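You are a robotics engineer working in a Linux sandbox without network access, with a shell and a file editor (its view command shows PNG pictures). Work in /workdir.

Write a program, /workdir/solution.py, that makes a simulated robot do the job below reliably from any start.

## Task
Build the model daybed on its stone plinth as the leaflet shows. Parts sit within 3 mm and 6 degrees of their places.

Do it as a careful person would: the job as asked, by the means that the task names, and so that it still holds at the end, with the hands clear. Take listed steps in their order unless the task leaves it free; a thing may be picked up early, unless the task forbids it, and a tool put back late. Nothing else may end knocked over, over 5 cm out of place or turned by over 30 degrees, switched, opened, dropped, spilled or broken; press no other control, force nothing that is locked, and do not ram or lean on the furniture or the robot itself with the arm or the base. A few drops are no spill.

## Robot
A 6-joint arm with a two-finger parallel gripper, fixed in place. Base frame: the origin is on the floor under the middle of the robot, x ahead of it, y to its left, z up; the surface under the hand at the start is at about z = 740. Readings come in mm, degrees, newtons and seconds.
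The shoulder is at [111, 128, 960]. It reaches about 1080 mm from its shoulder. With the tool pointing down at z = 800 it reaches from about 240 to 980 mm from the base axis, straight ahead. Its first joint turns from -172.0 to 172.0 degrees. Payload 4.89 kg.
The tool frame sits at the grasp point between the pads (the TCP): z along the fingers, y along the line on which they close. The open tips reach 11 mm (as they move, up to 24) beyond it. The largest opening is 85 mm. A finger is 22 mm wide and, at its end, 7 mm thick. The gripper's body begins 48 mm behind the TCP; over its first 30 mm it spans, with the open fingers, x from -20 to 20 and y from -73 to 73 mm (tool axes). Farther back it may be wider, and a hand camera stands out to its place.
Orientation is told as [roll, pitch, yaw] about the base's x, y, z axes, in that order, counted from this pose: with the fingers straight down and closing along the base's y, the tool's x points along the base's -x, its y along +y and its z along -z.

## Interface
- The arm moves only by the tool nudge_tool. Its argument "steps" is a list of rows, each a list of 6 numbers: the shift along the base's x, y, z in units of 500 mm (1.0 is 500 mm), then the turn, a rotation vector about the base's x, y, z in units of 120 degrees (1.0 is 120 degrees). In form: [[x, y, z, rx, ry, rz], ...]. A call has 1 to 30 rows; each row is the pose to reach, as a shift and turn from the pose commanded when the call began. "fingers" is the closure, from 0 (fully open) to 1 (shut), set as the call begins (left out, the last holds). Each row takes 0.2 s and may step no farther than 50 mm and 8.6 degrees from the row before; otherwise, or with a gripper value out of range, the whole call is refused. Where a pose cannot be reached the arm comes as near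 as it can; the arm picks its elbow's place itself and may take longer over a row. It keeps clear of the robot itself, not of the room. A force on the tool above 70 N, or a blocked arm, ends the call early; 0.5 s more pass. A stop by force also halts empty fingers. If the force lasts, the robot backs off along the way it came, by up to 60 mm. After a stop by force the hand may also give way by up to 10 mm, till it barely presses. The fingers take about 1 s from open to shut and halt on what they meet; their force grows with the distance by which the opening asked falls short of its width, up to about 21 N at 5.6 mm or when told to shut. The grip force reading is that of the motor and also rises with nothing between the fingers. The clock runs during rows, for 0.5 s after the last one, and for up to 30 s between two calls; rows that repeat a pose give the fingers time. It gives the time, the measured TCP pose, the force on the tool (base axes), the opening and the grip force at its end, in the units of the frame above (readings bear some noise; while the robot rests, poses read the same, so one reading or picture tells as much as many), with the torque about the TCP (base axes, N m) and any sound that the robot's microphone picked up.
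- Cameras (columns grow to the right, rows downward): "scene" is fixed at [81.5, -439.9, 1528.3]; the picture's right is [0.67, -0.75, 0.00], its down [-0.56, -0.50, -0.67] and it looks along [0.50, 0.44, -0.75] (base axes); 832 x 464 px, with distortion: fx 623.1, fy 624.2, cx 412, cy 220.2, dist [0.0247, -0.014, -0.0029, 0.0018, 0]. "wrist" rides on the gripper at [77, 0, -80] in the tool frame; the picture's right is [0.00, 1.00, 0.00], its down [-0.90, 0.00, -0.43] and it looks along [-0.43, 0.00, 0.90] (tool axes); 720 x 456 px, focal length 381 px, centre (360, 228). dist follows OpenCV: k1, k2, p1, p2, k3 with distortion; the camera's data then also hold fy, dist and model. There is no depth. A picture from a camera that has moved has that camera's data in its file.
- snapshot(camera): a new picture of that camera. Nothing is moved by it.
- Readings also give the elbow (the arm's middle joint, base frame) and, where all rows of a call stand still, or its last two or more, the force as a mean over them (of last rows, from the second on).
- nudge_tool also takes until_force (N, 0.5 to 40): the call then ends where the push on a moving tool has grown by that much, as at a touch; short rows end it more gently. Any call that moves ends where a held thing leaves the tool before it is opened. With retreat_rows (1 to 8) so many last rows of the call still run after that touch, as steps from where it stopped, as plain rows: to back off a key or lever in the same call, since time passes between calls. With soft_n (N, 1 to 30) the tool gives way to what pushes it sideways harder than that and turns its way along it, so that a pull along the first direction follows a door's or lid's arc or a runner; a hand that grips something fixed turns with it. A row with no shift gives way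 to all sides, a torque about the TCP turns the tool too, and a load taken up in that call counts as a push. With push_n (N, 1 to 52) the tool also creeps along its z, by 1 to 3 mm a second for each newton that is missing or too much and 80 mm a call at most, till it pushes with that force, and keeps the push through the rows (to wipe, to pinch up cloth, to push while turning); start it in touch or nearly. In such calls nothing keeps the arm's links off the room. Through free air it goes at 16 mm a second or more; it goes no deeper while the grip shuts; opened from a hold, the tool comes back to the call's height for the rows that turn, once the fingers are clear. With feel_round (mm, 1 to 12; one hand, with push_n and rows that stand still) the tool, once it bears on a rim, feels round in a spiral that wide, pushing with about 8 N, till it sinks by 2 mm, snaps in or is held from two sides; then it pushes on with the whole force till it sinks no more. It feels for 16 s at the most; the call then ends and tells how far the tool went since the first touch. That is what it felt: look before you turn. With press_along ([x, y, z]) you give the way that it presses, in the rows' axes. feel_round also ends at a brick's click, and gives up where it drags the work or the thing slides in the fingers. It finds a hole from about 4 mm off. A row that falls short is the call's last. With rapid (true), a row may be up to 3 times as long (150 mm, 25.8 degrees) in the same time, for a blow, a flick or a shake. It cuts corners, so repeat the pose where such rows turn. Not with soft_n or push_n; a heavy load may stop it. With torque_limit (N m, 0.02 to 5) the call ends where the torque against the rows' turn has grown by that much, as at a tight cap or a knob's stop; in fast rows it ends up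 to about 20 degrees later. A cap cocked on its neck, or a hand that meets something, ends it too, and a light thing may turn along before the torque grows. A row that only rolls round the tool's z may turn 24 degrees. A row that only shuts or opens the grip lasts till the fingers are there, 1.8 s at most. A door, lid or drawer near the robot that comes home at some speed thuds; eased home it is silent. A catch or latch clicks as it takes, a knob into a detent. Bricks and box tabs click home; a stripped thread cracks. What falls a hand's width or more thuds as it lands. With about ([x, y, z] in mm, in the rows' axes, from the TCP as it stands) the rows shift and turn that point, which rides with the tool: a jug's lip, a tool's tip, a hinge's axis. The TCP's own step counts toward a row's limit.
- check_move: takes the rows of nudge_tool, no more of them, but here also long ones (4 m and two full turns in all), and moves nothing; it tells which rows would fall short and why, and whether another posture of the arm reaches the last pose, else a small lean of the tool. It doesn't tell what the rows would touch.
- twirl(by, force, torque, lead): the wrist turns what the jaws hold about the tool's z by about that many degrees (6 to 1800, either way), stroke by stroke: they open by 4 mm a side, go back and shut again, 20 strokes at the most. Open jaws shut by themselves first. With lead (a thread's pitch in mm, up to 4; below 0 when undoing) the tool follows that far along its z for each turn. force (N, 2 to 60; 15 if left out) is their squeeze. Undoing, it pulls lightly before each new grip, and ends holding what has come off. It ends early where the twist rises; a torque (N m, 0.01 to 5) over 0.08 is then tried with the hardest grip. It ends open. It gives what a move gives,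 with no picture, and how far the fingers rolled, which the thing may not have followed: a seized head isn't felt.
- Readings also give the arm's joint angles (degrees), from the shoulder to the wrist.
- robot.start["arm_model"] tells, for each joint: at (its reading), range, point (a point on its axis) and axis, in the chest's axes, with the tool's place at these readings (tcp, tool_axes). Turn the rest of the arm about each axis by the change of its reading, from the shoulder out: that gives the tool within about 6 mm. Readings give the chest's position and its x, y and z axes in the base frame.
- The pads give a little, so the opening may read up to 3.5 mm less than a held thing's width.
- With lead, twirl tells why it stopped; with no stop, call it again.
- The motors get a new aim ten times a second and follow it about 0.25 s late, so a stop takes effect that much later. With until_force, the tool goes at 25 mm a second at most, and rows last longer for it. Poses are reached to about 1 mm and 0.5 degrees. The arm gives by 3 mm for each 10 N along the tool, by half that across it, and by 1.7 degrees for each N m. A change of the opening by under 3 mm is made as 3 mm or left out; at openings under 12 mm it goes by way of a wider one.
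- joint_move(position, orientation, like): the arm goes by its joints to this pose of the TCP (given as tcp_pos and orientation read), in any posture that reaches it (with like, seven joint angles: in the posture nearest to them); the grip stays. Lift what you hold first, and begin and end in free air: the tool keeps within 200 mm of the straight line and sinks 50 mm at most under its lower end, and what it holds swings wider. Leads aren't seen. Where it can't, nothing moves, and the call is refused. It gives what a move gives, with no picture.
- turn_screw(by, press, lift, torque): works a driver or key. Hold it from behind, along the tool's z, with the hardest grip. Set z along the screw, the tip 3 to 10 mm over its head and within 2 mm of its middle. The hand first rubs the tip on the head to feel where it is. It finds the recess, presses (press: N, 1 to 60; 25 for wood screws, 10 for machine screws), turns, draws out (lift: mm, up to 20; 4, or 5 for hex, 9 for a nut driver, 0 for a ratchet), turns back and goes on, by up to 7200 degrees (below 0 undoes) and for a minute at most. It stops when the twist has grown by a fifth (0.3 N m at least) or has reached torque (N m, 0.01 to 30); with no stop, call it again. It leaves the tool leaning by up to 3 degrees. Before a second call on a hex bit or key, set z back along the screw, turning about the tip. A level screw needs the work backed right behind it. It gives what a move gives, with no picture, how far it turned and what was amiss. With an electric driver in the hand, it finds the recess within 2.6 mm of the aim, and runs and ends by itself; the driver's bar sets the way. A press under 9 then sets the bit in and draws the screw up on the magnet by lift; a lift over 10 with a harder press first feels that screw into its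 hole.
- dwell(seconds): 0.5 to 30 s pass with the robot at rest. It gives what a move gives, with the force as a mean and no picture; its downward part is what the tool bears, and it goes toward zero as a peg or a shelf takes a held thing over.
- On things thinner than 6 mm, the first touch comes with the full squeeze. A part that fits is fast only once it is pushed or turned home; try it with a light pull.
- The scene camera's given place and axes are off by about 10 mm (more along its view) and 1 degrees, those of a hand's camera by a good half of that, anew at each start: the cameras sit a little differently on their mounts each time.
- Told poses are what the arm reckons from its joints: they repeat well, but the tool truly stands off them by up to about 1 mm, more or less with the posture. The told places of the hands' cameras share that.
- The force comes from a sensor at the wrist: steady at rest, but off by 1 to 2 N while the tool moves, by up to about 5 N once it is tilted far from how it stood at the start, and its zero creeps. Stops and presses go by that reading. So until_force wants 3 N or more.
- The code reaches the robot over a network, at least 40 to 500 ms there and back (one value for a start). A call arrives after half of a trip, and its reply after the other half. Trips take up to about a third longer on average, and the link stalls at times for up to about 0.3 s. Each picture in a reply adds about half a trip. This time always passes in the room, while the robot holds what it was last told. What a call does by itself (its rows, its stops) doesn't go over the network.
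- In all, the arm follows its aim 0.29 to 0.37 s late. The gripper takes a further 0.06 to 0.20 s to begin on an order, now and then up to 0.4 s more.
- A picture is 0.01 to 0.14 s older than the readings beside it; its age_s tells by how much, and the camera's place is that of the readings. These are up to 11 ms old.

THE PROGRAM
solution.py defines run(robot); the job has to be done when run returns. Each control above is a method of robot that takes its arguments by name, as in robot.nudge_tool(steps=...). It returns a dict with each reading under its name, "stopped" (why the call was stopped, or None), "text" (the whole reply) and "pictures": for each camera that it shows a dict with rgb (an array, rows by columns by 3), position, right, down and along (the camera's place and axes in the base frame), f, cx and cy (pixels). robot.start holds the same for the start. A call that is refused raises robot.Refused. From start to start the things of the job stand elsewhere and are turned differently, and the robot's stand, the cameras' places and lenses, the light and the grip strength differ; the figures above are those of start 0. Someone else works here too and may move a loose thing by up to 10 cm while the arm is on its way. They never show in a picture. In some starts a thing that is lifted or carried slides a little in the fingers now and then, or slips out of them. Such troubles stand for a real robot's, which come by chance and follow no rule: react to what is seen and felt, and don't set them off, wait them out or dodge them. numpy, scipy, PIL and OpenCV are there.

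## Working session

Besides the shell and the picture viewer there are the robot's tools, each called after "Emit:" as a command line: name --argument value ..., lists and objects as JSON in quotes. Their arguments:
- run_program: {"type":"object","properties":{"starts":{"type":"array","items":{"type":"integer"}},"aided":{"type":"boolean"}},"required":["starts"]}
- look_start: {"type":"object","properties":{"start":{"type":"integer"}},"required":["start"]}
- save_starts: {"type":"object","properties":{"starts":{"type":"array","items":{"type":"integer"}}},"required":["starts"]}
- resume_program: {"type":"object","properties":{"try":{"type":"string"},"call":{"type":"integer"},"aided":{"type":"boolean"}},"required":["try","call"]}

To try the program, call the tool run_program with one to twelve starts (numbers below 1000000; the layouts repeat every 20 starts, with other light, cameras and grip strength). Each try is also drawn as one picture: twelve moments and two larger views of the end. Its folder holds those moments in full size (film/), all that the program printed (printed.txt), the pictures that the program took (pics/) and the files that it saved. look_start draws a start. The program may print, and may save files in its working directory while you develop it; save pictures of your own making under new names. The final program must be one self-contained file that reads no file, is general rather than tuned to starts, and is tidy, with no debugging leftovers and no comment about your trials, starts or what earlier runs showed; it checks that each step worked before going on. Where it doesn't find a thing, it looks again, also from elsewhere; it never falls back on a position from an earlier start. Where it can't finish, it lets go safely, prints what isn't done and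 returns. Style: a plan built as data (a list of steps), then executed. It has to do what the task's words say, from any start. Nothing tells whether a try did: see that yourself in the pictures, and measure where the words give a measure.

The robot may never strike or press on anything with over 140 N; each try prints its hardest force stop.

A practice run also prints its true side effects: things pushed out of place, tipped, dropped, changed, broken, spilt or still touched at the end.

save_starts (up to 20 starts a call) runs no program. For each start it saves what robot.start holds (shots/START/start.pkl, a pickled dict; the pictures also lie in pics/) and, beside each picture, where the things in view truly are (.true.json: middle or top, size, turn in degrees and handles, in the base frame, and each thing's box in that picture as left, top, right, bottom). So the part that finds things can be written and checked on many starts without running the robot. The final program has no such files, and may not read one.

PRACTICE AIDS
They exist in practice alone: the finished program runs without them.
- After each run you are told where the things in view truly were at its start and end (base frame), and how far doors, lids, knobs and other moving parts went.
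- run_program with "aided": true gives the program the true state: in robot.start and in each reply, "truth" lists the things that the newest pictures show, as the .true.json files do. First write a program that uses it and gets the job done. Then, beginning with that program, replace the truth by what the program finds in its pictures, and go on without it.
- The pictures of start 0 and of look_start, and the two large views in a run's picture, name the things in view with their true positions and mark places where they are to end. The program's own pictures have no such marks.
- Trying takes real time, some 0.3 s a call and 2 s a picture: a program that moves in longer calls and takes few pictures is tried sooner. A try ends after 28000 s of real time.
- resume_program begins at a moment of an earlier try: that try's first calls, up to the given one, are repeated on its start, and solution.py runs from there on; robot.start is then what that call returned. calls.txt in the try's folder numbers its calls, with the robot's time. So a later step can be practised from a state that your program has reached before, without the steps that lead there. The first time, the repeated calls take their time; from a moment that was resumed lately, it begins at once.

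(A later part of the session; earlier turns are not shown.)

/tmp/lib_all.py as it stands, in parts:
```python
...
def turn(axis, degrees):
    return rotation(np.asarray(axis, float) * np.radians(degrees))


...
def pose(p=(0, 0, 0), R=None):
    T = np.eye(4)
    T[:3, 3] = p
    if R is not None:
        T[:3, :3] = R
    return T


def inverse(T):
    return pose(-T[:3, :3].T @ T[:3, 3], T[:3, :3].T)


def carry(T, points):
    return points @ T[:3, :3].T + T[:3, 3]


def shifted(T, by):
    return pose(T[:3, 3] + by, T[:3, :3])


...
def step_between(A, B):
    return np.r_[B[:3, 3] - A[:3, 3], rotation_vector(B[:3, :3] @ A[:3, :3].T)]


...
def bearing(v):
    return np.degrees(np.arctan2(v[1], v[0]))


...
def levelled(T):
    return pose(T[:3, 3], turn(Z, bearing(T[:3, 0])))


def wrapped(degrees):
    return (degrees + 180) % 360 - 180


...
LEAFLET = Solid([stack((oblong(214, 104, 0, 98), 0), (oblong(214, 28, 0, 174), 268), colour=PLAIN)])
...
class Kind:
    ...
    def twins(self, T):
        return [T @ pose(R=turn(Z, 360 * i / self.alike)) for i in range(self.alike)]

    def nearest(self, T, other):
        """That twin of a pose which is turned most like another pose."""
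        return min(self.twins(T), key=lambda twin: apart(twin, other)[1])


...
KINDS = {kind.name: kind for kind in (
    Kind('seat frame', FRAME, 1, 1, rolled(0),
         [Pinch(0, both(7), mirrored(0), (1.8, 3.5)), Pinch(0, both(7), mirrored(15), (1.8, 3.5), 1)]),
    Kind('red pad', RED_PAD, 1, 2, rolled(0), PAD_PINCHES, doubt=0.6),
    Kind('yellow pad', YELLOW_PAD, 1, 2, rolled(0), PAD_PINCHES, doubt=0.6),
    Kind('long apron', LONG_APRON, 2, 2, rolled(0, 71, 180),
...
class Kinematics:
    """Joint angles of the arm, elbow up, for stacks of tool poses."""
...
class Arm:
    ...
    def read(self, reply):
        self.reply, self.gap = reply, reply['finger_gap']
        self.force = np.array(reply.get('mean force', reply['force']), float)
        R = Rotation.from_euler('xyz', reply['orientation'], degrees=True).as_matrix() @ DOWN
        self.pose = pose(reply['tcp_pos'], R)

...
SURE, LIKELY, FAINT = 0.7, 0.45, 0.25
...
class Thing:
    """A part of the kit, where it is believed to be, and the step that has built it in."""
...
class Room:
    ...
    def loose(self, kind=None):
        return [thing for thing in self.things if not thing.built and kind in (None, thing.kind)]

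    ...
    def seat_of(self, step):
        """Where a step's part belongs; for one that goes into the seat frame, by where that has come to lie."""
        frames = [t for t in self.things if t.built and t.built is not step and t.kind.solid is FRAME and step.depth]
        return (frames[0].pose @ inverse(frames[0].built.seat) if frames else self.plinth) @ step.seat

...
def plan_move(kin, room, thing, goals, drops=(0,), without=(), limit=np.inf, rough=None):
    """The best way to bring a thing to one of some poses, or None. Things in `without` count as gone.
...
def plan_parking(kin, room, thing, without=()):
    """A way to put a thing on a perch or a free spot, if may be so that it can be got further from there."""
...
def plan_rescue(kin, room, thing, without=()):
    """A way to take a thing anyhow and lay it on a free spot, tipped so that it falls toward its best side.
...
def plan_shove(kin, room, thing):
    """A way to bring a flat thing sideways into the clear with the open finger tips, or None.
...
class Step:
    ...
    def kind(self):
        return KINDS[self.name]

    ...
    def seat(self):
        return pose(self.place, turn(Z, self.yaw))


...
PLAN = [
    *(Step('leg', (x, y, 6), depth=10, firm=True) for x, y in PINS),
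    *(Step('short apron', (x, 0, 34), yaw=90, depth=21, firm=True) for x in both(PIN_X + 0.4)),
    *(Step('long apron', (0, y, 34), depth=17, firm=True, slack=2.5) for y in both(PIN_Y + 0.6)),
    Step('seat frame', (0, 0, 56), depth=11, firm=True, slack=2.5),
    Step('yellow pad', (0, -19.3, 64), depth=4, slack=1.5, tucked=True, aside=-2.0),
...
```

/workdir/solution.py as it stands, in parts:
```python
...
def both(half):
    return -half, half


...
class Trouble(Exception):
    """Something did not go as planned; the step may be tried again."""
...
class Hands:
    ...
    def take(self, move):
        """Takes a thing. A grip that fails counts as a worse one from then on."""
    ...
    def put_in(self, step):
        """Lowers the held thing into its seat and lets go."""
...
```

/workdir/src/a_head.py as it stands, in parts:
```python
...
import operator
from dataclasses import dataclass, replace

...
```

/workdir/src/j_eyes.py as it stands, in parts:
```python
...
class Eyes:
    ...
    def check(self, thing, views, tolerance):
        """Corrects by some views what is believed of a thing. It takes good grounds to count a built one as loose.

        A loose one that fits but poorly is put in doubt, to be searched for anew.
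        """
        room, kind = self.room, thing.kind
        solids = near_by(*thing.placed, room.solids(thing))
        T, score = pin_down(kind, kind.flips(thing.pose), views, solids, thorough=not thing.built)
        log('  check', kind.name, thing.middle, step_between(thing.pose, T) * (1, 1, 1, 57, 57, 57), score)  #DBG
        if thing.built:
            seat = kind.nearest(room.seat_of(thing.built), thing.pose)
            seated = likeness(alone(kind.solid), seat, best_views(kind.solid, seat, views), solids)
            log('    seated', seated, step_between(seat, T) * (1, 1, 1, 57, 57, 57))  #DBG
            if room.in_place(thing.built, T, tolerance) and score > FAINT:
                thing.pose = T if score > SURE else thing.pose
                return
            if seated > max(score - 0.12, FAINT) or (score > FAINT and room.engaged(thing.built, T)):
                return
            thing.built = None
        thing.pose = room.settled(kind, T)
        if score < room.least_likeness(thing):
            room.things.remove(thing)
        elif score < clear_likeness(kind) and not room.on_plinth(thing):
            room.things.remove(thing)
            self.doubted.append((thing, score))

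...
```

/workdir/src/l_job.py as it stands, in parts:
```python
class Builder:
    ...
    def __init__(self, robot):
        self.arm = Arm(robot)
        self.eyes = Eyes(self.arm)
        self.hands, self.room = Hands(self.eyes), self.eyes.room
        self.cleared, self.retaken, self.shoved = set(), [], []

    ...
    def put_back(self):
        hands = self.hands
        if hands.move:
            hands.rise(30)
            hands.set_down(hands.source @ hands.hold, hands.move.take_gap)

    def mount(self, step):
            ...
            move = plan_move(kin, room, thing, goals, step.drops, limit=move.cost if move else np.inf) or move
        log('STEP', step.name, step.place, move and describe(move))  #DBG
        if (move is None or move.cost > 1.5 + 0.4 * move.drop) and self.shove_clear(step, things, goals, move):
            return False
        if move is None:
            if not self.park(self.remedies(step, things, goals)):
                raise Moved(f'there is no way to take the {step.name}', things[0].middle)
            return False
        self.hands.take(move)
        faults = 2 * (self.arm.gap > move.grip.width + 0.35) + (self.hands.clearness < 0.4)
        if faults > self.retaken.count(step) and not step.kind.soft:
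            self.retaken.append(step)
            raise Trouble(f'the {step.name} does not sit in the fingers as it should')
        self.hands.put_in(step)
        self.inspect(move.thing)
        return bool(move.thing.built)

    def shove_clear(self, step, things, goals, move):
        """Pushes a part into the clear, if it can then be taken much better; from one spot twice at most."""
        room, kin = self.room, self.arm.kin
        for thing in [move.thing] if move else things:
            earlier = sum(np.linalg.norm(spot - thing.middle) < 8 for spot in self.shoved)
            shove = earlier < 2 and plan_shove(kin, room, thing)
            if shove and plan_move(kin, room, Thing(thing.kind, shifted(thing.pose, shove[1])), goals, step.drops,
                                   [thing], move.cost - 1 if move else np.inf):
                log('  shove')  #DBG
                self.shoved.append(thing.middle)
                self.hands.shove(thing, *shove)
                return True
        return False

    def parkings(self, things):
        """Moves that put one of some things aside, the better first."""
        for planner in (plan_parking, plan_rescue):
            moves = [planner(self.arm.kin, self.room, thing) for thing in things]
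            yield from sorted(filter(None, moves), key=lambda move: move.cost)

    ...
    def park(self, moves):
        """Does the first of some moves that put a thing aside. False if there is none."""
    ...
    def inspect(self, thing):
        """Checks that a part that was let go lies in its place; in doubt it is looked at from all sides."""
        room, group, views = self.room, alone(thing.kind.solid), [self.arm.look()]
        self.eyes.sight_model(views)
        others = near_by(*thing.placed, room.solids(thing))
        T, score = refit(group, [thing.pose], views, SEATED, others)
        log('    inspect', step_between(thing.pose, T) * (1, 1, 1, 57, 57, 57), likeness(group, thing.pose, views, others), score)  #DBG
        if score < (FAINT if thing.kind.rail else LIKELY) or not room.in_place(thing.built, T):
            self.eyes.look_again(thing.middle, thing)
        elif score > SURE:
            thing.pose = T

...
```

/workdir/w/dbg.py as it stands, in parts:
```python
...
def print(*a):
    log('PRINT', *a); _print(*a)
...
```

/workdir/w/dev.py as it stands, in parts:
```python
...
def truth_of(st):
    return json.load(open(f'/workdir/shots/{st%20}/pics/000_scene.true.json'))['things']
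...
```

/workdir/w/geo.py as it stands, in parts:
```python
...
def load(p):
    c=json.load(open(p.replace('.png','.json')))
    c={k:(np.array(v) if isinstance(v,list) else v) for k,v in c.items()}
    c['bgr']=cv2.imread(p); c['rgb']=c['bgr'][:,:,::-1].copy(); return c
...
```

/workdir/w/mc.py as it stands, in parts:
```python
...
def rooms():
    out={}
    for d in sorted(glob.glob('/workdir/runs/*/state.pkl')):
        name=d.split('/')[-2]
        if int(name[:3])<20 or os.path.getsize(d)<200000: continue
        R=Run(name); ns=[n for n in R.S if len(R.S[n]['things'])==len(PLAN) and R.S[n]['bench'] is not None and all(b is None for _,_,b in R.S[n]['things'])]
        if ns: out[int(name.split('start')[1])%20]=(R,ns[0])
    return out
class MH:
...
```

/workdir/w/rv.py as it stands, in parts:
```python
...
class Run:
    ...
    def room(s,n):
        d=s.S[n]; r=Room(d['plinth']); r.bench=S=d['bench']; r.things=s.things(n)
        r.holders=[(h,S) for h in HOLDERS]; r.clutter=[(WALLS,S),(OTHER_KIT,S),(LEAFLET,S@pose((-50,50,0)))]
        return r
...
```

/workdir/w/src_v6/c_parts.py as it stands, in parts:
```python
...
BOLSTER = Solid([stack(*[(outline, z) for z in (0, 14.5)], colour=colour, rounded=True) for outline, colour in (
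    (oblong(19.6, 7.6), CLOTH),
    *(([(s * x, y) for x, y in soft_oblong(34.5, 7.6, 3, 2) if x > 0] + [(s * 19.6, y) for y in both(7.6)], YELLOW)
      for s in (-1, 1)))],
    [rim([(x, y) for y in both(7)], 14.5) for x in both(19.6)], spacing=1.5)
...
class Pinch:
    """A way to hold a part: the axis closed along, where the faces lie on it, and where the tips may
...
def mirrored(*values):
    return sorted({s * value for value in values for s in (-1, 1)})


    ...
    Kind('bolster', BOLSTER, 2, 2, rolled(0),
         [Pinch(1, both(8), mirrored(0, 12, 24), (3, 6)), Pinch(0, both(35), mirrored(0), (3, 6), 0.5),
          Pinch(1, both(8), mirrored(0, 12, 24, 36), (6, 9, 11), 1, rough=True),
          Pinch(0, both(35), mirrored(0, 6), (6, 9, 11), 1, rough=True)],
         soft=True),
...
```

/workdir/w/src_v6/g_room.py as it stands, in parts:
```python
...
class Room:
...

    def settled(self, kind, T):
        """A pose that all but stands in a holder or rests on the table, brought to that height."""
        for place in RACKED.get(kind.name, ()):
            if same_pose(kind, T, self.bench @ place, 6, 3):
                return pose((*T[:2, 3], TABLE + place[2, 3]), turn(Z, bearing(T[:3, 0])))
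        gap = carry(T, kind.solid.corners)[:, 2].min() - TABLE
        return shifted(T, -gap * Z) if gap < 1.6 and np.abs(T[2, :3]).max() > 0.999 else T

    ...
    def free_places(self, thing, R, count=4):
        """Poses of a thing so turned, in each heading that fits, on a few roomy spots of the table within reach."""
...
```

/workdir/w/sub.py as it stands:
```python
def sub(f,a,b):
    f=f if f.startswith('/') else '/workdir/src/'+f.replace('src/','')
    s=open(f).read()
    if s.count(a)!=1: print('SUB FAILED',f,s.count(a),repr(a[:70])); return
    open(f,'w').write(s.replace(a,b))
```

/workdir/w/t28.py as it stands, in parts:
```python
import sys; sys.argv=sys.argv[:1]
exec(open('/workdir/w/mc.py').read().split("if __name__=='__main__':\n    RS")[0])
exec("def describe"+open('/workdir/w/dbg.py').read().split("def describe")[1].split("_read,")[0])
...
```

View /workdir/w/a.png

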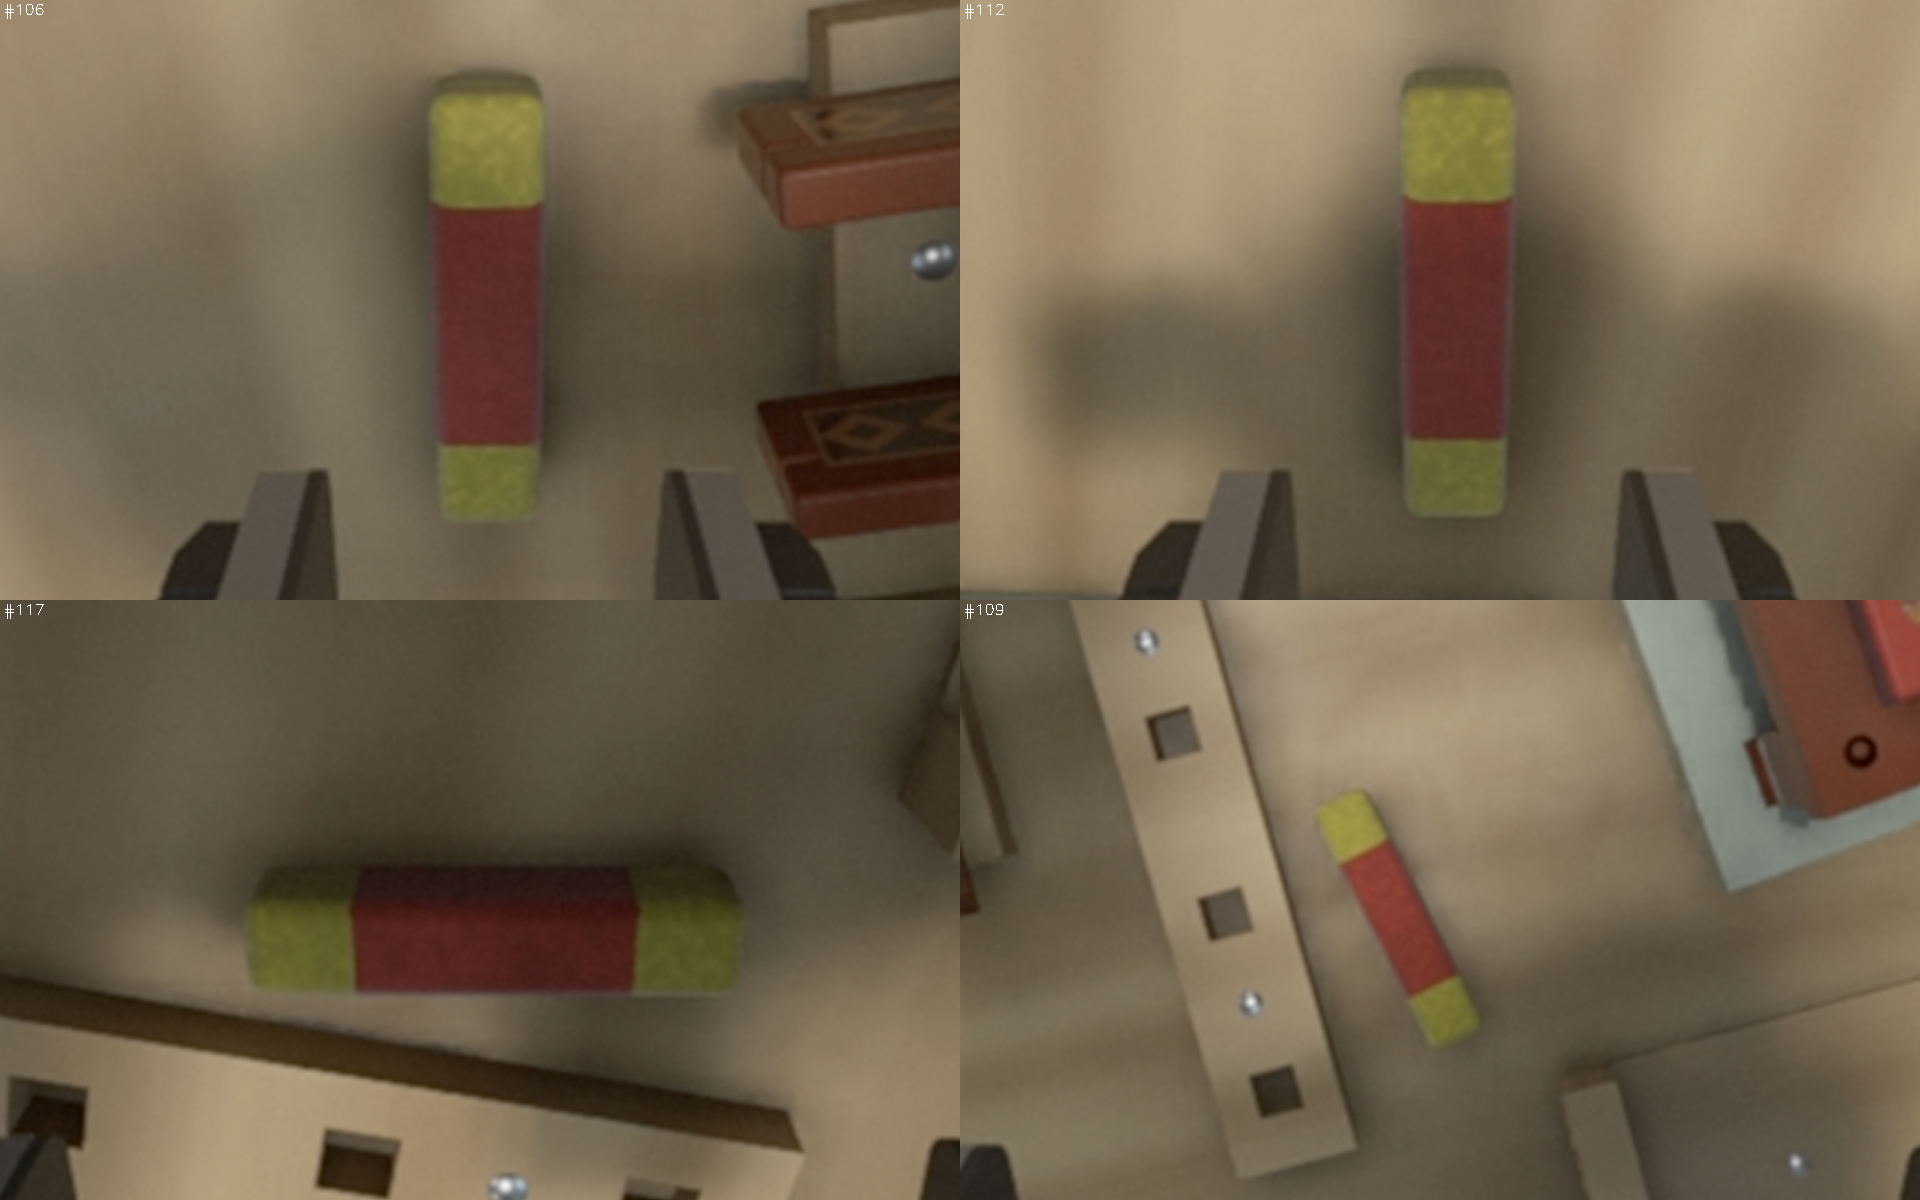

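```bash
cd /workdir && python3 - <<'E'
import json,glob
f=glob.glob('shots/*/pics/*scene*.true.json')[0]
d=json.load(open(f))
L=d if isinstance(d,list) else d.get('things',d)
for t in L:
    if any(k in str(t) for k in('bolster','cushion','pad')): print(t)
E
grep -n -B3 -A12 "STEP red pad" runs/050_start169/log.txt | cut -c1-200 | head -60; python3 w/rv.py 050_start169 25 26 27 28 -w 2
```

```text
{'name': 'yellow model pad', 'centre': [671.0, 517.0, 746.0], 'size': [193.0, 37.0, 12.0], 'yaw': 3.0, 'tilt': 0, 'foot_top_z': [740.0, 752.0], 'box': [334, 65, 421, 100]}
{'name': 'red model pad', 'centre': [709.0, 586.0, 746.0], 'size': [193.0, 37.0, 12.0], 'yaw': 176.0, 'tilt': 0, 'foot_top_z': [740.0, 752.0], 'box': [344, 46, 428, 73]}
{'name': 'model bolster', 'centre': [729.0, -67.0, 747.0], 'size': [16.0, 70.0, 15.0], 'yaw': -94.0, 'tilt': 0, 'foot_top_z': [740.0, 755.0], 'box': [488, 289, 529, 309]}
203- 450.4 #095     pressed 0.78 [-2.   0.6  5.9]
204- 451.9 #096     model [-1.16 -0.74 -0.11] 0.10 0.58
205- 451.9 #096     inspect [-0.27 -0.05  0.61  0.26 -0.04  0.12] 0.85 0.93
206: 451.9 #096 STEP red pad (0 18.60 64) None
207- 451.9 #096 PRINT Trying again: there is no way to take the red pad
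208- 466.4 #100   check red pad [722.06 443.59 746.  ] [ 0.48  0.29 -1.24 -0.    0.    0.01] 0.68
209- 466.4 #100   found red pad [722.53 443.88 746.  ] 0 tilt 0 0.68
210- 466.4 #100   missing []
211: 466.4 #100 STEP red pad (0 18.60 64) None
212- 466.4 #100 PRINT Trying again: there is no way to take the red pad
213- 481.3 #104   check red pad [722.53 443.88 746.  ] [ 0.12  0.14 -1.56 -0.    0.    0.03] 0.69
214- 481.3 #104   found red pad [722.66 444.02 746.  ] 0 tilt 0 0.69
215- 481.3 #104   missing []
216: 481.3 #104 STEP red pad (0 18.60 64) None
217- 481.3 #104 PRINT Trying again: there is no way to take the red pad
218- 500.2 #108   check red pad [722.66 444.02 746.  ] [ 0.08 -0.13 -1.33 -0.   -0.   -0.05] 0.67
219- 500.2 #108   found red pad [722.72 443.88 746.  ] 0 tilt 0 0.67
220- 500.2 #108   missing []
221: 500.2 #108 STEP red pad (0 18.60 64) None
222- 500.2 #108 PRINT Trying again: there is no way to take the red pad
223- 515.3 #112   check red pad [722.72 443.88 746.  ] [-0.22 -0.02 -1.09 -0.    0.    0.03] 0.68
224- 515.3 #112   found red pad [722.5  443.86 746.  ] 0 tilt 0 0.68
225- 515.3 #112   missing []
226: 515.3 #112 STEP red pad (0 18.60 64) None
227- 515.3 #112 PRINT Trying again: there is no way to take the red pad
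228- 531.6 #116   check red pad [722.5  443.86 746.  ] [ 0.25  0.22 -1.6   0.   -0.    0.04] 0.70
229- 531.6 #116   found red pad [722.74 444.08 746.  ] 0 tilt 0 0.70
230- 531.6 #116   missing []
231: 531.6 #116 STEP red pad (0 18.60 64) None
232- 531.6 #116 PRINT Trying again: there is no way to take the red pad
233- 548.1 #120   check red pad [722.74 444.08 746.  ] [-0.23 -0.19 -1.31 -0.   -0.   -0.04] 0.66
234- 548.1 #120   found red pad [722.51 443.89 746.  ] 0 tilt 0 0.66
235- 548.1 #120   missing []
236: 548.1 #120 STEP red pad (0 18.60 64) None
237- 548.1 #120 PRINT Trying again: there is no way to take the red pad
238- 563.2 #124   check red pad [722.51 443.89 746.  ] [ 0.03  0.11 -1.21  0.    0.    0.01] 0.67
239- 563.2 #124   found red pad [722.54 444.   746.  ] 0 tilt 0 0.67
240- 563.2 #124   missing []
241: 563.2 #124 STEP red pad (0 18.60 64) None
242- 563.2 #124 PRINT Trying again: there is no way to take the red pad
243- 582.3 #128   check red pad [722.54 444.   746.  ] [ 0.24  0.03 -1.58 -0.   -0.   -0.  ] 0.69
244- 582.3 #128   found red pad [722.77 444.02 746.  ] 0 tilt 0 0.69
245- 582.3 #128   missing []
246: 582.3 #128 STEP red pad (0 18.60 64) None
247- 582.3 #128 PRINT Trying again: there is no way to take the red pad
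248- 601.2 #132   check red pad [722.77 444.02 746.  ] [-0.09 -0.17 -1.3  -0.    0.   -0.03] 0.66
249- 601.2 #132   found red pad [722.69 443.85 746.  ] 0 tilt 0 0.66
250- 601.2 #132   missing []
251: 601.2 #132 STEP red pad (0 18.60 64) None
252- 601.2 #132 PRINT Trying again: there is no way to take the red pad
253- 618.2 #136   check red pad [722.69 443.85 746.  ] [-0.13  0.07 -1.2  -0.    0.    0.04] 0.69
254- 618.2 #136   found red pad [722.56 443.92 746.  ] 0 tilt 0 0.69
255- 618.2 #136   missing []
256: 618.2 #136 STEP red pad (0 18.60 64) None
257- 618.2 #136 PRINT Trying again: there is no way to take the red pad
258- 637.8 #140   check red pad [722.56 443.92 746.  ] [ 0.14  0.02 -1.37 -0.    0.    0.  ] 0.68
259- 637.8 #140   found red pad [722.7  443.94 746.  ] 0 tilt 0 0.68
260- 637.8 #140   missing []
261: 637.8 #140 STEP red pad (0 18.60 64) None
262- 637.8 #140 PRINT Trying again: there is no way to take the red pad
```

```bash
cd /workdir && ls runs/050_start175 runs/050_start175/film | head -40; cat w/t47.py; sed -n 1,40p w/mc.py
```

```text
runs/050_start175:
calls.txt
film
film.png
log.txt
pics
printed.txt
solution.py
state.pkl

runs/050_start175/film:
00_0s.png
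01_30s.png
02_82s.png
03_145s.png
04_181s.png
05_229s.png
06_285s.png
07_359s.png
08_446s.png
09_620s.png
10_767s.png
11_911s.png
import sys; A=sys.argv[1:]; sys.argv=sys.argv[:1]
exec(open('/workdir/w/rv.py').read().split("if __name__")[0])
for name,n0 in (('048_start178',29),('048_start170',29)):
    R=Run(name); pl=R.S[n0]['plinth']; room=R.room(n0)
    cal=[R.view(n) for n in range(2,9)]; sv=[R.view(n) for n in range(12,n0)]
    for recal in (0,1):
        if recal: calibrate(R.cam,cal+sv,pl,FINE)
        k=KINDS['long apron']
        for place in RACKED['long apron']:
            T0=room.bench@place; others=[s for s in room.solids() if s[0] is not k.solid]
            vs=best_views(k.solid,T0,sv); out=[]
            for roll in (0,-20,20):
                T=T0@pose(19.5*Z,turn(X,roll))@pose(-19.5*Z)
                T=fit(alone(k.solid),T,vs,UNTILTED,COARSE+FINE,others); out.append(round(float(likeness(alone(k.solid),T,vs,others)),2))
            T,s=pin_down(k,[T0],sv,others,True)
            print(name,recal,out,'pin_down',round(slope(T[:3,2])),round(s,2))
rng=np.random.default_rng(0); log=lambda *a:None
for name,ns in (('048_start169',(45,55,73,82,86,87,95)),('048_start164',(40,58,70,80,90,100,110,120,130,140))):
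    R=Run(name)
    for n in ns:
        d=R.S[n]
        if not d['held']: continue
        v=R.view(n); out=[]
        for i in range(9):
            room=R.room(n); e=Eyes.__new__(Eyes); e.room=room
            held=min(room.loose(KINDS[d['held'][0]]),key=lambda t:np.linalg.norm(t.middle-v.tool[:3,3])); held.pose=v.tool@d['held'][1]
            if i: room.move_model(shifted(room.plinth@pose(R=turn(Z,rng.normal()*6)),heading(rng.uniform(0,360))*rng.uniform(12,70)))
            P=room.plinth; got=[]; log=lambda *a:got.append(a)
            e.sight_model([v],held); out.append('%.2f/%.0f'%(got[0][-1],np.linalg.norm(got[0][1])))
        print(name,n,d['held'][0],*out)
# mc.py seed minutes [kinds]: drops with perfect eyes and hands through the real Builder.mount
import sys; A=sys.argv[1:]; sys.argv=sys.argv[:1]
exec(open('/workdir/w/rv.py').read().split("if __name__")[0])
exec("def settle"+open('/workdir/w/t18.py').read().split("def settle")[1].split("def scene")[0])
from types import SimpleNamespace as NS
log=lambda *a:None; describe=lambda m:''
_print=print
def rooms():
    out={}
    for d in sorted(glob.glob('/workdir/runs/*/state.pkl')):
        name=d.split('/')[-2]
        if int(name[:3])<20 or os.path.getsize(d)<200000: continue
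        R=Run(name); ns=[n for n in R.S if len(R.S[n]['things'])==len(PLAN) and R.S[n]['bench'] is not None and all(b is None for _,_,b in R.S[n]['things'])]
        if ns: out[int(name.split('start')[1])%20]=(R,ns[0])
    return out
class MH:
    def __init__(s,b,rng): s.b,s.rng,s.move,s.trace,s.clearness=b,rng,None,[],1
    def take(s,m): s.m=m; m.thing.built=None
    def put_in(s,step): s.m.thing.pose,s.m.thing.built=s.m.goal,step; s.trace.append('M%.0f'%s.m.cost)
    def shove(s,th,a,way,o,d): th.pose=shifted(th.pose,way); s.trace.append('drag' if d else 'shove')
    def bed_down(s,t): pass
    def set_down(s,goal,gap):
        m,room=s.m,s.b.room; th=m.thing; k=th.kind; th.pose=m.goal; tag='e' if m.grip.edgy else 'p'
        for T,rest in (room.bench@np.array(p) for p in k.perches):
            if np.allclose(T,m.goal): th.pose=rest; tag='L'; break
        else:
            if k.name=='long apron' and abs(slope(m.goal[:3,2])-119)<3: th.pose=resting(k.solid,turn(Z,bearing(m.goal[:3,0]))@turn(X,71*np.sign(m.goal[2,1])),th.middle)
            elif m.grip.edgy or not any(np.allclose(m.goal[2,:3],R[2],atol=1e-3) for R in k.parks): th.pose=settle(k,room.close_up(th.middle,th),th.middle,m.goal[:3,:3],s.rng)
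        s.trace.append(f'{tag}:{k.name.split()[0][:5]}{slope(th.pose[:3,2]):.0f}')
def case(RS,seed,names):
    rng=np.random.default_rng(seed); L=list(RS)[rng.integers(len(RS))]; R,n=RS[L]; room=R.room(n)
    room.clutter[2]=(LEAFLET,room.bench@pose((0,40,0)))
    tr=truth_of(L)[0]
    if abs(wrapped(bearing(room.plinth[:3,0])-tr['yaw']))>90: room.plinth=room.plinth@pose(R=turn(Z,180))
    kin=Kinematics(pickle.load(open(f'/workdir/shots/{L}/start.pkl','rb')))
    steps=[s for s in PLAN if not names or s.name in names]; step=steps[rng.integers(len(steps))]; k=step.kind
    for s in PLAN[:PLAN.index(step)]:
        ts=room.loose(s.kind); t=ts[rng.integers(len(ts))]; t.pose,t.built=room.plinth@s.seat,s
    ts=room.loose(k); th=ts[rng.integers(len(ts))]; mode=rng.choice(['lift','lift','way','way','model'])
    goal=(room.plinth@step.seat)[:3,3]
```

```bash
cd /workdir && python3 w/rv.py 050_start169 97 98 99 100 -w 2
```

```text
(no output)
```

View /workdir/w/a.png

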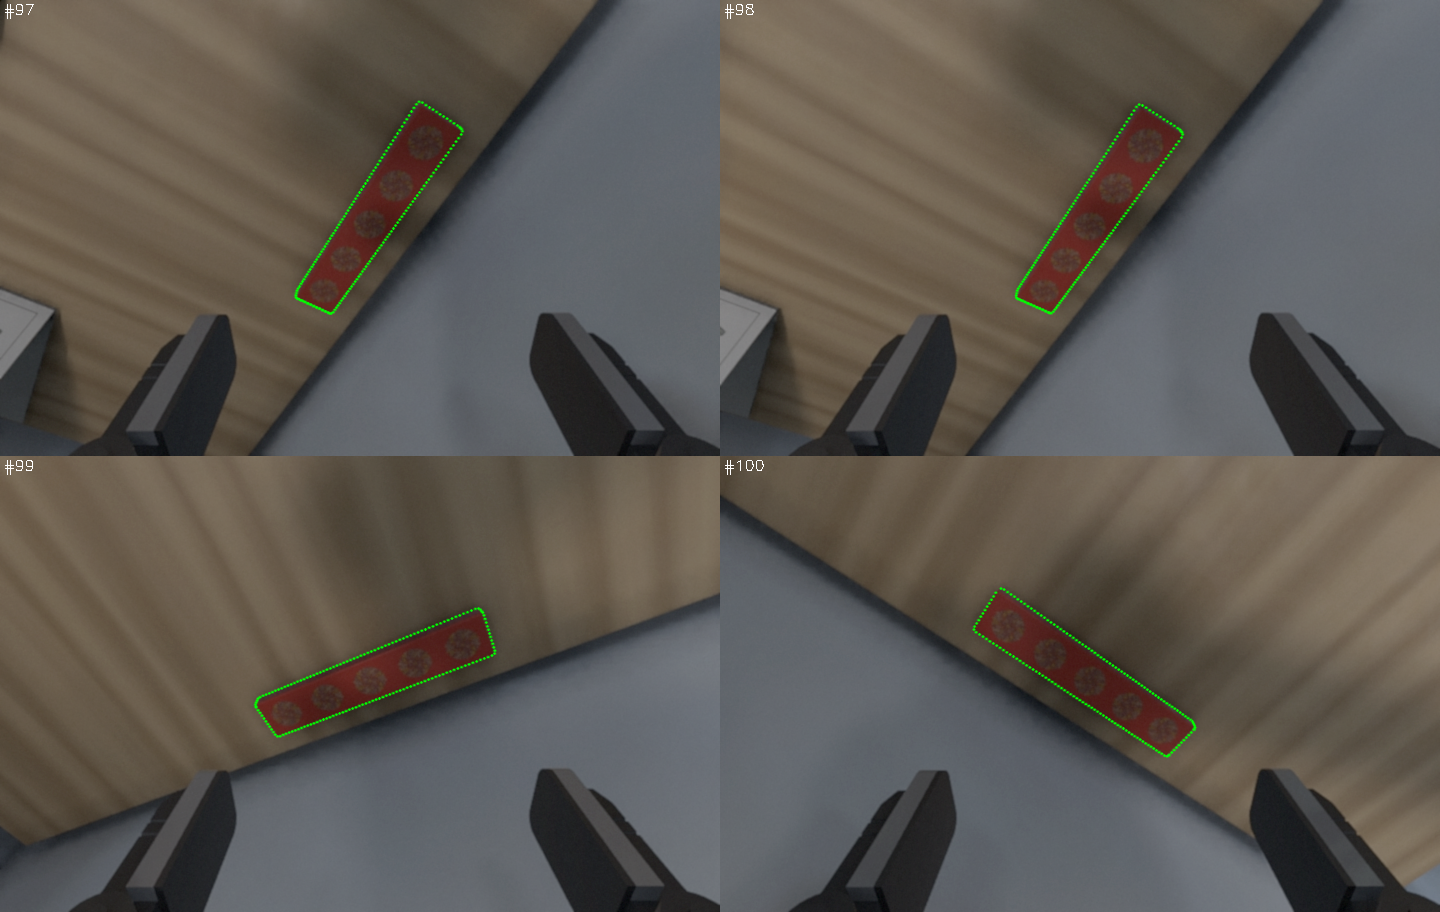

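```bash
cd /workdir && for f in runs/0[34]*_start1[0246]9/log.txt; do echo $f; grep -A8 "STEP red pad" $f | head -9 | cut -c1-160; done
cat > w/t48.py <<'E'
import sys; A=sys.argv[1:]; sys.argv=sys.argv[:1]
exec(open('/workdir/w/rv.py').read().split("if __name__")[0])
R=Run(A[0]); n=int(A[1]); room=R.room(n); room.clutter[2]=(LEAFLET,room.bench@pose((0,40,0)))
kin=Kinematics(pickle.load(open(f'/workdir/shots/{int(A[0].split("start")[1])%20}/start.pkl','rb')))
th=room.loose(KINDS['red pad'])[0]; step=[s for s in PLAN if s.name=='red pad'][0]
print(carry(inverse(room.bench),th.middle), bearing(room.bench[:3,0]))
goals=th.kind.twins(room.seat_of(step))
m=plan_move(kin,room,th,goals,step.drops); print(m and m.cost)
s=plan_shove(kin,room,th); print(s and s[1:])
for d in (0,5,10,20,30,45,60,80):
    m=plan_move(kin,room,Thing(th.kind,shifted(th.pose,(0,-d,0))),goals,step.drops,[th]); print(d,m and m.cost)
print(plan_parking(kin,room,th),plan_rescue(kin,room,th))
E
python3 w/t48.py 050_start169 100
```

```text
runs/030_start109/log.txt
 507.5 #100 STEP red pad (0 18.60 64) None
 507.5 #100   shove
 539.1 #104   check red pad [724.56 398.71 746.  ] [-0.7   0.47 -1.19  0.    0.   -0.34] 0.71
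 539.1 #104   missing []
 539.1 #104 STEP red pad (0 18.60 64) from [724. 399. 746.] cost 2.8 w37 tip[-30, 0, 8] tilt 0/0 gaps 55/49 drop 5.8
 545.0 #105     confirm [ 0.06 -0.11 -0.43] 0.06 0.70
 551.9 #105     took short 0.12 error [-0.03 -0.34  0.22] gap 37.00 force [-0.84  0.04  0.13]
 553.6 #106     held [-0.   -0.    1.3   0.    1.93  0.01] 0.60 0.60 0.95
 559.0 #107     held [ 0.01 -0.   -0.54  0.    1.61  0.01] 0.55 0.62 0.94
runs/033_start129/log.txt
 621.7 #106 STEP red pad (0 18.60 64) None
 621.7 #106   shove
 656.1 #110   check red pad [722.31 398.57 746.  ] [ 0.02 -0.71 -0.57  0.    0.   -0.15] 0.85
 656.1 #110   missing []
 656.1 #110 STEP red pad (0 18.60 64) from [722. 398. 746.] cost 2.8 w37 tip[-30, 0, 8] tilt 0/0 gaps 55/49 drop 5.8
 662.7 #111     confirm [ 0.17  0.11 -0.38] 0.08 0.76
 668.7 #111     took short 0.06 error [-0.2  -0.19  0.36] gap 36.80 force [ 0.47  0.54 -0.49]
 670.5 #112     held [-0.    0.01  0.31  0.    0.74  0.  ] 0.74 0.75 0.98
 676.3 #113     held [-0.01  0.01 -0.82  0.    1.31  0.  ] 0.68 0.73 0.96
runs/040_start149/log.txt
runs/042_start149/log.txt
 466.4 #100 STEP red pad (0 18.60 64) None
 466.4 #100   shove
 474.6 #100     shoving [-0.12 -0.29  0.33] [ 1.2 -0.5  0.4]
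 477.2 #100     shoved [  0.38 -48.39   0.43] [1.4 0.2 0.6]
 491.1 #104   check red pad [723.34 398.72 746.  ] [ 0.51 -0.92 -0.75  0.   -0.   -0.02] 0.82
 491.1 #104   missing []
 491.1 #104 STEP red pad (0 18.60 64) from [724. 398. 746.] cost 2.8 w37 tip[-30, 0, 8] tilt 0/0 gaps 55/49 drop 5.8
 496.7 #105     confirm [ 0.01  0.24 -0.17] 0.02 0.78
 501.1 #105     took short -0.34 error [-0.56  0.07 -0.34] gap 37.10 force [ 0.11  0.24 -0.51]
runs/048_start169/log.txt
[-410.54 -182.5     6.46] -89.99404512429857
None
(array([  0.18, -45.  ,   0.  ]), 70, False)
0 None
5 None
10 None
20 None
30 None
45 None
60 None
80 None
None Move(cost=np.float64(3.9360252360591783), thing=Thing(kind=Kind(name='red pad', solid=<__main__.Solid object at 0x7fdc99583ac0>, count=1, alike=2, rests=[array([[1., 0., 0.],
       [0., 1., 0.],
       [0., 0., 1.]])], pinches=[Pinch(axis=1, faces=(-18.5, 18.5), spots=[-30, 30], heights=(2, 5.5, 7.5), cost=0.0, rough=False, roll=0.0), Pinch(axis=1, faces=(-18.5, 18.5), spots=[-70, -50, 0, 50, 70], heights=(5.5, 7.5), cost=1, rough=False, roll=0.0)], doubt=0.6, rail=False, soft=False, perches=(), parks=(array([[1., 0., 0.],
       [0., 1., 0.],
       [0., 0., 1.]]),)), pose=array([[  1.  ,  -0.  ,   0.  , 722.06],
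       [  0.  ,   1.  ,   0.  , 443.59],
       [ -0.  ,  -0.  ,   1.  , 740.  ],
       [  0.  ,   0.  ,   0.  ,   1.  ]]), built=None), grip=Grip(tool=array([[ -0.94,  -0.06,   0.34, -15.94],
       [  0.  ,   0.98,   0.17,  -3.73],
       [ -0.34,   0.16,  -0.93,  30.27],
       [  0.  ,   0.  ,   0.  ,   1.  ]]), width=np.float64(37.965471551303324), cost=np.float64(1.909269021607119), edgy=True), goal=array([[ -0.5 ,  -0.86,  -0.  , 480.  ],
       [  0.86,  -0.5 ,   0.  , 264.  ],
       [ -0.  ,   0.  ,   1.  , 740.  ],
       [  0.  ,   0.  ,   0.  ,   1.  ]]), take_gap=56, leave_gap=50, drop=0)
```

```bash
cd /workdir && python3 - <<'E'
exec(open('w/sub.py').read())
sub('g_room.py',"""    def settled(self, kind, T):""","""    def reseat(self, thing, T):
        \"\"\"Takes a built part's place and turn from a measured pose; its height is that of its seat.\"\"\"
        thing.pose = levelled(shifted(T, (self.seat_of(thing.built) - T)[2, 3] * Z))

    def settled(self, kind, T):""")
sub('l_job.py',"""        elif score > SURE:
            thing.pose = T""","""        elif score > SURE:
            room.reseat(thing, T)""")
sub('j_eyes.py',"""                thing.pose = T if score > SURE else thing.pose
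""","""                room.reseat(thing, T if score > SURE else thing.pose)
""")
E
./build.sh w/dbg.py
cat > w/t49.py <<'E'
# goal-side feasibility with perturbed built parts
import sys; A=sys.argv[1:]; sys.argv=sys.argv[:1]
exec(open('/workdir/w/mc.py').read().split("class MH")[0].replace("A=sys.argv[1:];",""))
import collections,time
RS=rooms(); rng=np.random.default_rng(int(A[0])); bad=collections.Counter(); tot=collections.Counter(); t0=time.time()
while time.time()-t0<float(A[1]):
    L=list(RS)[rng.integers(len(RS))]; R,n=RS[L]; room=R.room(n); room.clutter[2]=(LEAFLET,room.bench@pose((0,40,0)))
    if abs(wrapped(bearing(room.plinth[:3,0])-truth_of(L)[0]['yaw']))>90: room.plinth=room.plinth@pose(R=turn(Z,180))
    room.plinth=shifted(room.plinth,rng.normal(size=3)*(3,3,0.3))
    kin=Kinematics(pickle.load(open(f'/workdir/shots/{L}/start.pkl','rb')))
    for s in PLAN:
        ts=room.loose(s.kind); goals=s.kind.twins(room.seat_of(s))
        ideal=[Thing(s.kind,T) for T in room.free_places(ts[0],np.eye(3),2)[::5]]
        ok=any(plan_move(kin,room,t,goals,s.drops,ts) for t in ideal)
        tot[s.name]+=1
        if not ok:
            bad[s.name]+=1; print(L,s.name,s.place,[(t.kind.name,step_between(t.kind.nearest(room.plinth@t.built.seat,t.pose),t.pose)[[0,1,5]]*(1,1,57)) for t in room.things if t.built and not t.built.firm],flush=True)
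        t=ts[0]; t.built=s
        e=0.7 if s.depth else 1.3
        t.pose=room.seat_of(s)@pose((*np.clip(rng.normal(size=2)*e,-2,2),0),turn(Z,np.clip(rng.normal()*(0.3 if s.kind.solid.radius>45 else 1.5),-4,4)))
print(bad,tot)
E
(python3 w/t49.py 1 240 > w/o1.txt 2>&1 & python3 w/t49.py 2 240 > w/o2.txt 2>&1; wait); tail -n 12 w/o1.txt w/o2.txt | cut -c1-420
```

```text
==> w/o1.txt <==
Counter() Counter({'leg': 260, 'short apron': 130, 'long apron': 130, 'bolster': 130, 'cushion': 130, 'armrest': 130, 'seat frame': 65, 'yellow pad': 65, 'red pad': 65, 'low table': 65, 'backrest': 65})

==> w/o2.txt <==
Counter() Counter({'leg': 260, 'short apron': 130, 'long apron': 130, 'bolster': 130, 'cushion': 130, 'armrest': 130, 'seat frame': 65, 'yellow pad': 65, 'red pad': 65, 'low table': 65, 'backrest': 65})
```

```bash
cd /workdir && python3 - <<'E'
exec(open('w/sub.py').read())
sub('c_parts.py',"""         [Pinch(1, both(8), mirrored(0, 12, 24), (3, 6)), Pinch(0, both(35), mirrored(0), (3, 6), 0.5),
          Pinch(1, both(8), mirrored(0, 12, 24, 36), (6, 9, 11), 1, rough=True),
""","""         [Pinch(1, both(8), mirrored(0, 12, 24), (3, 6)), Pinch(0, both(35), mirrored(0), (3, 6), 0.5, rough=True),
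          Pinch(1, both(8), mirrored(0, 12, 24, 36), (6, 9, 11), 1, rough=True),
""")
sub('l_job.py',"""        self.hands.take(move)
        faults = 2 * (self.arm.gap > move.grip.width + 0.35) + (self.hands.clearness < 0.4)
        if faults > self.retaken.count(step) and not step.kind.soft:
            self.retaken.append(step)
            raise Trouble(f'the {step.name} does not sit in the fingers as it should')
        self.hands.put_in(step)
        self.inspect(move.thing)
        return bool(move.thing.built)
""","""        self.hands.take(move)
        if not self.taken_well(step, move):
            return False
        self.hands.put_in(step)
        self.inspect(move.thing)
        return bool(move.thing.built)

    def taken_well(self, step, move):
        \"\"\"Checks a hold by the opening and by the picture. A doubtful one is given up, but not for ever.\"\"\"
        excess, earlier = self.arm.gap - move.grip.width, self.retaken.count(step)
        self.retaken.append(step)
        if step.kind.solid is BOLSTER and excess < -0.55 and earlier < 4:
            self.roll_over(move.thing)
            return False
        if not step.kind.soft and (excess > 0.35 and earlier < 3 or self.hands.clearness < 0.4 and not earlier):
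            raise Trouble(f'the {step.name} does not sit in the fingers as it should')
        self.retaken.pop()
        return True

    def roll_over(self, thing):
        \"\"\"Rolls a bolster off its side, on which it looks as ever but is narrower; else it gives it more room.\"\"\"
        self.put_back()
        middle = pose(thing.kind.solid.middle)
        for T in (thing.pose @ middle @ pose(R=turn(X, 90)) @ inverse(middle), thing.pose):
            thing.pose = T
            if self.park(self.parkings([thing])):
                break
""")
E
./final.sh; python3 w/lint.py; awk 'length>120' solution.py; cat w/res.py; python3 w/res.py 050_start175 116 ""
```

```text
# res.py RUN n [python lines]: builds solution.py that resumes after look n
exec(open('/workdir/w/rv.py').read().split("if __name__")[0])
import base64,subprocess
R=Run(sys.argv[1]); n=int(sys.argv[2]); d=dict(R.S[n+1]); d['told']=None
calls=[l.split() for l in open(R.dir+'/calls.txt')]
call=[int(c[0]) for c in calls if c[-1]=='snapshot'][n-1]
src='\n'.join(sys.argv[3:])+'\n'+open('/workdir/w/chaos.py').read()+f'''
import base64
def run(robot):
    d=pickle.loads(base64.b64decode({base64.b64encode(pickle.dumps(d))!r}))
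    b=Builder(robot); _B.append(b); room=b.room; b.arm.camera.seat=d['seat']; b.arm.camera.tint=d['tint']; b.eyes.surveys=1
    room.plinth,room.bench=d['plinth'],d['bench']; S=room.bench
    room.things=[Thing(KINDS[k],T,None if i is None else PLAN[i]) for k,T,i in d['things']]
    room.holders=[(h,S) for h in HOLDERS]; room.clutter=[(WALLS,S),(OTHER_KIT,S),(LEAFLET,S@pose((0,40,0)))]
    b.eyes.find_plinth=b.eyes.find_bench=lambda: None
    survey=b.eyes.survey
    def once(): b.eyes.survey=survey
    b.eyes.survey=once
    if 'STOP' in globals(): del PLAN[STOP:]
    b.build(); log('END')
'''
open('/tmp/res_extra.py','w').write(src)
subprocess.run(['/workdir/build.sh','w/dbg.py','/tmp/res_extra.py']); print(os.path.basename(R.dir),'call',call,'t',R.S[n]['t'])
050_start175 call 338 t 591.4
```

```bash
cd /workdir && python3 - <<'E'
exec(open('w/sub.py').read())
sub('l_job.py',"""        excess, earlier = self.arm.gap - move.grip.width, self.retaken.count(step)
        self.retaken.append(step)
        if step.kind.solid is BOLSTER and excess < -0.55 and earlier < 4:
            self.roll_over(move.thing)
            return False
        if not step.kind.soft and (excess > 0.35 and earlier < 3 or self.hands.clearness < 0.4 and not earlier):
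            raise Trouble(f'the {step.name} does not sit in the fingers as it should')
        self.retaken.pop()
        return True
""","""        excess, earlier = self.arm.gap - move.grip.width, self.retaken[step]
        if step.kind.solid is BOLSTER and excess < -0.55 and earlier < 4:
            self.retaken[step] += 1
            self.roll_over(move.thing)
            return False
        if not step.kind.soft and (excess > 0.35 and earlier < 3 or self.hands.clearness < 0.4 and not earlier):
            self.retaken[step] += 1
            raise Trouble(f'the {step.name} does not sit in the fingers as it should')
        return True
""")
sub('l_job.py',"set(), [], []","set(), Counter(), []")
sub('a_head.py',"from dataclasses","from collections import Counter\nfrom dataclasses")
E
python3 w/res.py 050_start175 116 "STOP=13"
```

```text
050_start175 call 338 t 591.4
```

Emit:
resume_program --try "050_start175" --call 338

```text
start 175: the program ran to its end; ended at 705 s after 59 calls; force stops 0; side effects: none; picture: runs/051_start175/film.png
truly, at the start (base frame, mm): stone plinth middle [612.0, 182.0, 748.0], turned -175.0 degrees; model leg middle [570.0, 325.0, 770.0], turned 172.0 degrees; model leg middle [708.0, 51.0, 770.0], turned -180.0 degrees; model leg middle [799.0, -116.0, 770.0], turned 47.0 degrees; model leg middle [827.0, -76.0, 770.0], turned 110.0 degrees; short apron middle [865.0, -42.0, 761.0], turned -90.0 degrees; long apron middle [800.0, 183.0, 756.0], turned -90.0 degrees; short apron middle [915.0, -42.0, 761.0], turned -90.0 degrees; long apron middle [850.0, 183.0, 756.0], turned -90.0 degrees; seat frame middle [722.0, 377.0, 746.0], turned 4.0 degrees; yellow model pad middle [681.0, 525.0, 746.0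], turned 2.0 degrees; red model pad middle [663.0, 595.0, 746.0], turned -4.0 degrees; model backrest middle [905.0, 183.0, 764.0], turned -90.0 degrees; model armrest middle [655.0, -66.0, 760.0], turned 0.0 degrees; model armrest middle [655.0, -112.0, 760.0], turned 0.0 degrees; model bolster middle [514.0, 39.0, 747.0], turned 7.0 degrees
truly, at the end (base frame, mm): stone plinth middle [612.0, 182.0, 748.0], turned -175.0 degrees; model leg middle [720.0, 146.0, 776.0], turned -85.0 degrees; model leg middle [505.0, 217.0, 776.0], turned -176.0 degrees; model leg middle [512.0, 127.0, 776.0], turned 95.0 degrees; short apron middle [509.0, 171.0, 785.0], turned 95.0 degrees; long apron middle [617.0, 136.0, 785.0], turned 5.0 degrees; short apron middle [716.0, 190.0, 785.0], turned 95.0 degrees; seat frame middle [613.0, 181.0, 802.0], turned -175.0 degrees; yellow model pad middle [612.0, 201.0, 810.0], turned 5.0 degrees; red model pad middle [615.0, 162.0, 810.0], turned 5.0 degrees; model backrest middle [905.0, 183.0, 764.0], turned -90.0 degrees; model armrest middle [655.0, -66.0, 760.0], turned 0.0 degrees; model armrest middle [655.0, -112.0, 760.0], turned 0.0 degrees; model bolster middle [699.0, 189.0, 823.0], turned -175.0 degrees; model cushion middle [581.0, -184.0, 747.0], turned 71.0 degrees; model bolster middle [527.0, 174.0, 823.0], turned 5.0 degrees
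```

```bash
cd /workdir && cut -c1-180 runs/051_start175/log.txt | grep -v stopped
```

```text
 591.5 #000 STEP bolster (86 0 76) from [732.  42. 747.] cost 1.3 w16 tip[24, 0, 3] tilt 0/0 gaps 23/28 drop 0.0
 597.3 #001     confirm [ 0.19 -0.12 -0.06] 0.20 0.54
 602.6 #001     took short -0.38 error [ 0.16  0.21 -0.28] gap 15.20 force [-0.5   0.21  0.8 ]
 611.0 #003     set down [-0.15  0.19 -0.06] [ 0.1 -0.5  1.3]
 614.4 #003   park bolster from [732.  42. 747.] cost 7.6 w69 tip[0, 6, 10] tilt 40/50 gaps 81/81 drop 0
 624.5 #004     confirm [-0.4   0.7  -0.18] 0.18 0.41
 630.0 #004     took short 0.15 error [ 0.04 -0.4   0.16] gap 70.00 force [-1.19 -0.83  0.79]
 642.1 #006     set down [ 0.3  -0.55 -0.22] [-0.4 -0.1  1.5]
 662.0 #010   check bolster [456.3  419.43 747.03] [-0.88  1.05 -1.76 -0.12 -0.02  0.31] 0.67
 662.0 #010   missing []
 662.0 #010 STEP bolster (86 0 76) from [455. 421. 747.] cost 0.1 w16 tip[0, 0, 3] tilt 0/0 gaps 34/28 drop 0.0
 665.1 #011     confirm [-0.34 -0.32  0.09] 0.47 0.58
 670.6 #011     took short 0.57 error [-0.2  -0.2   0.56] gap 16.00 force [-0.29 -0.16  0.9 ]
 675.7 #013     model [ 0.14 -0.15 -0.  ] 0.07 0.72
 675.7 #013     miss [0.32 0.71 0.57]
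 678.5 #014     model [-0.04 -0.09  0.07] 0.03 0.64
 678.5 #014     miss [0.23 0.17 0.39]
 680.6 #014     in short -0.61 force [-0.6 -0.7  1.3] at [-0.3  -0.16 -0.61  0.    0.01  0.05]
 683.5 #015     model [-0.14  0.12  0.02] 0.02 0.84
 683.5 #015     inspect [ 0.03  0.03 -0.49 -1.03  0.01 -0.39] 0.51 0.58
 700.7 #019     model [ 0.21  0.08 -0.2 ] 0.04 0.83
 700.7 #019   check bolster [698.57 190.01 823.38] [ 0.19  0.13 -0.26  0.   -0.   -0.7 ] 0.64
 700.7 #019     seated 0.64 [ 0.19  0.13 -0.26  0.   -0.   -0.7 ]
 700.7 #019   check bolster [527.25 174.74 823.37] [-0.61 -0.24 -0.66  0.    0.    0.21] 0.59
 700.7 #019     seated 0.53 [-0.61 -0.24 -0.66  0.    0.    0.21]
 700.7 #019   missing []
 704.9 #019 END
```

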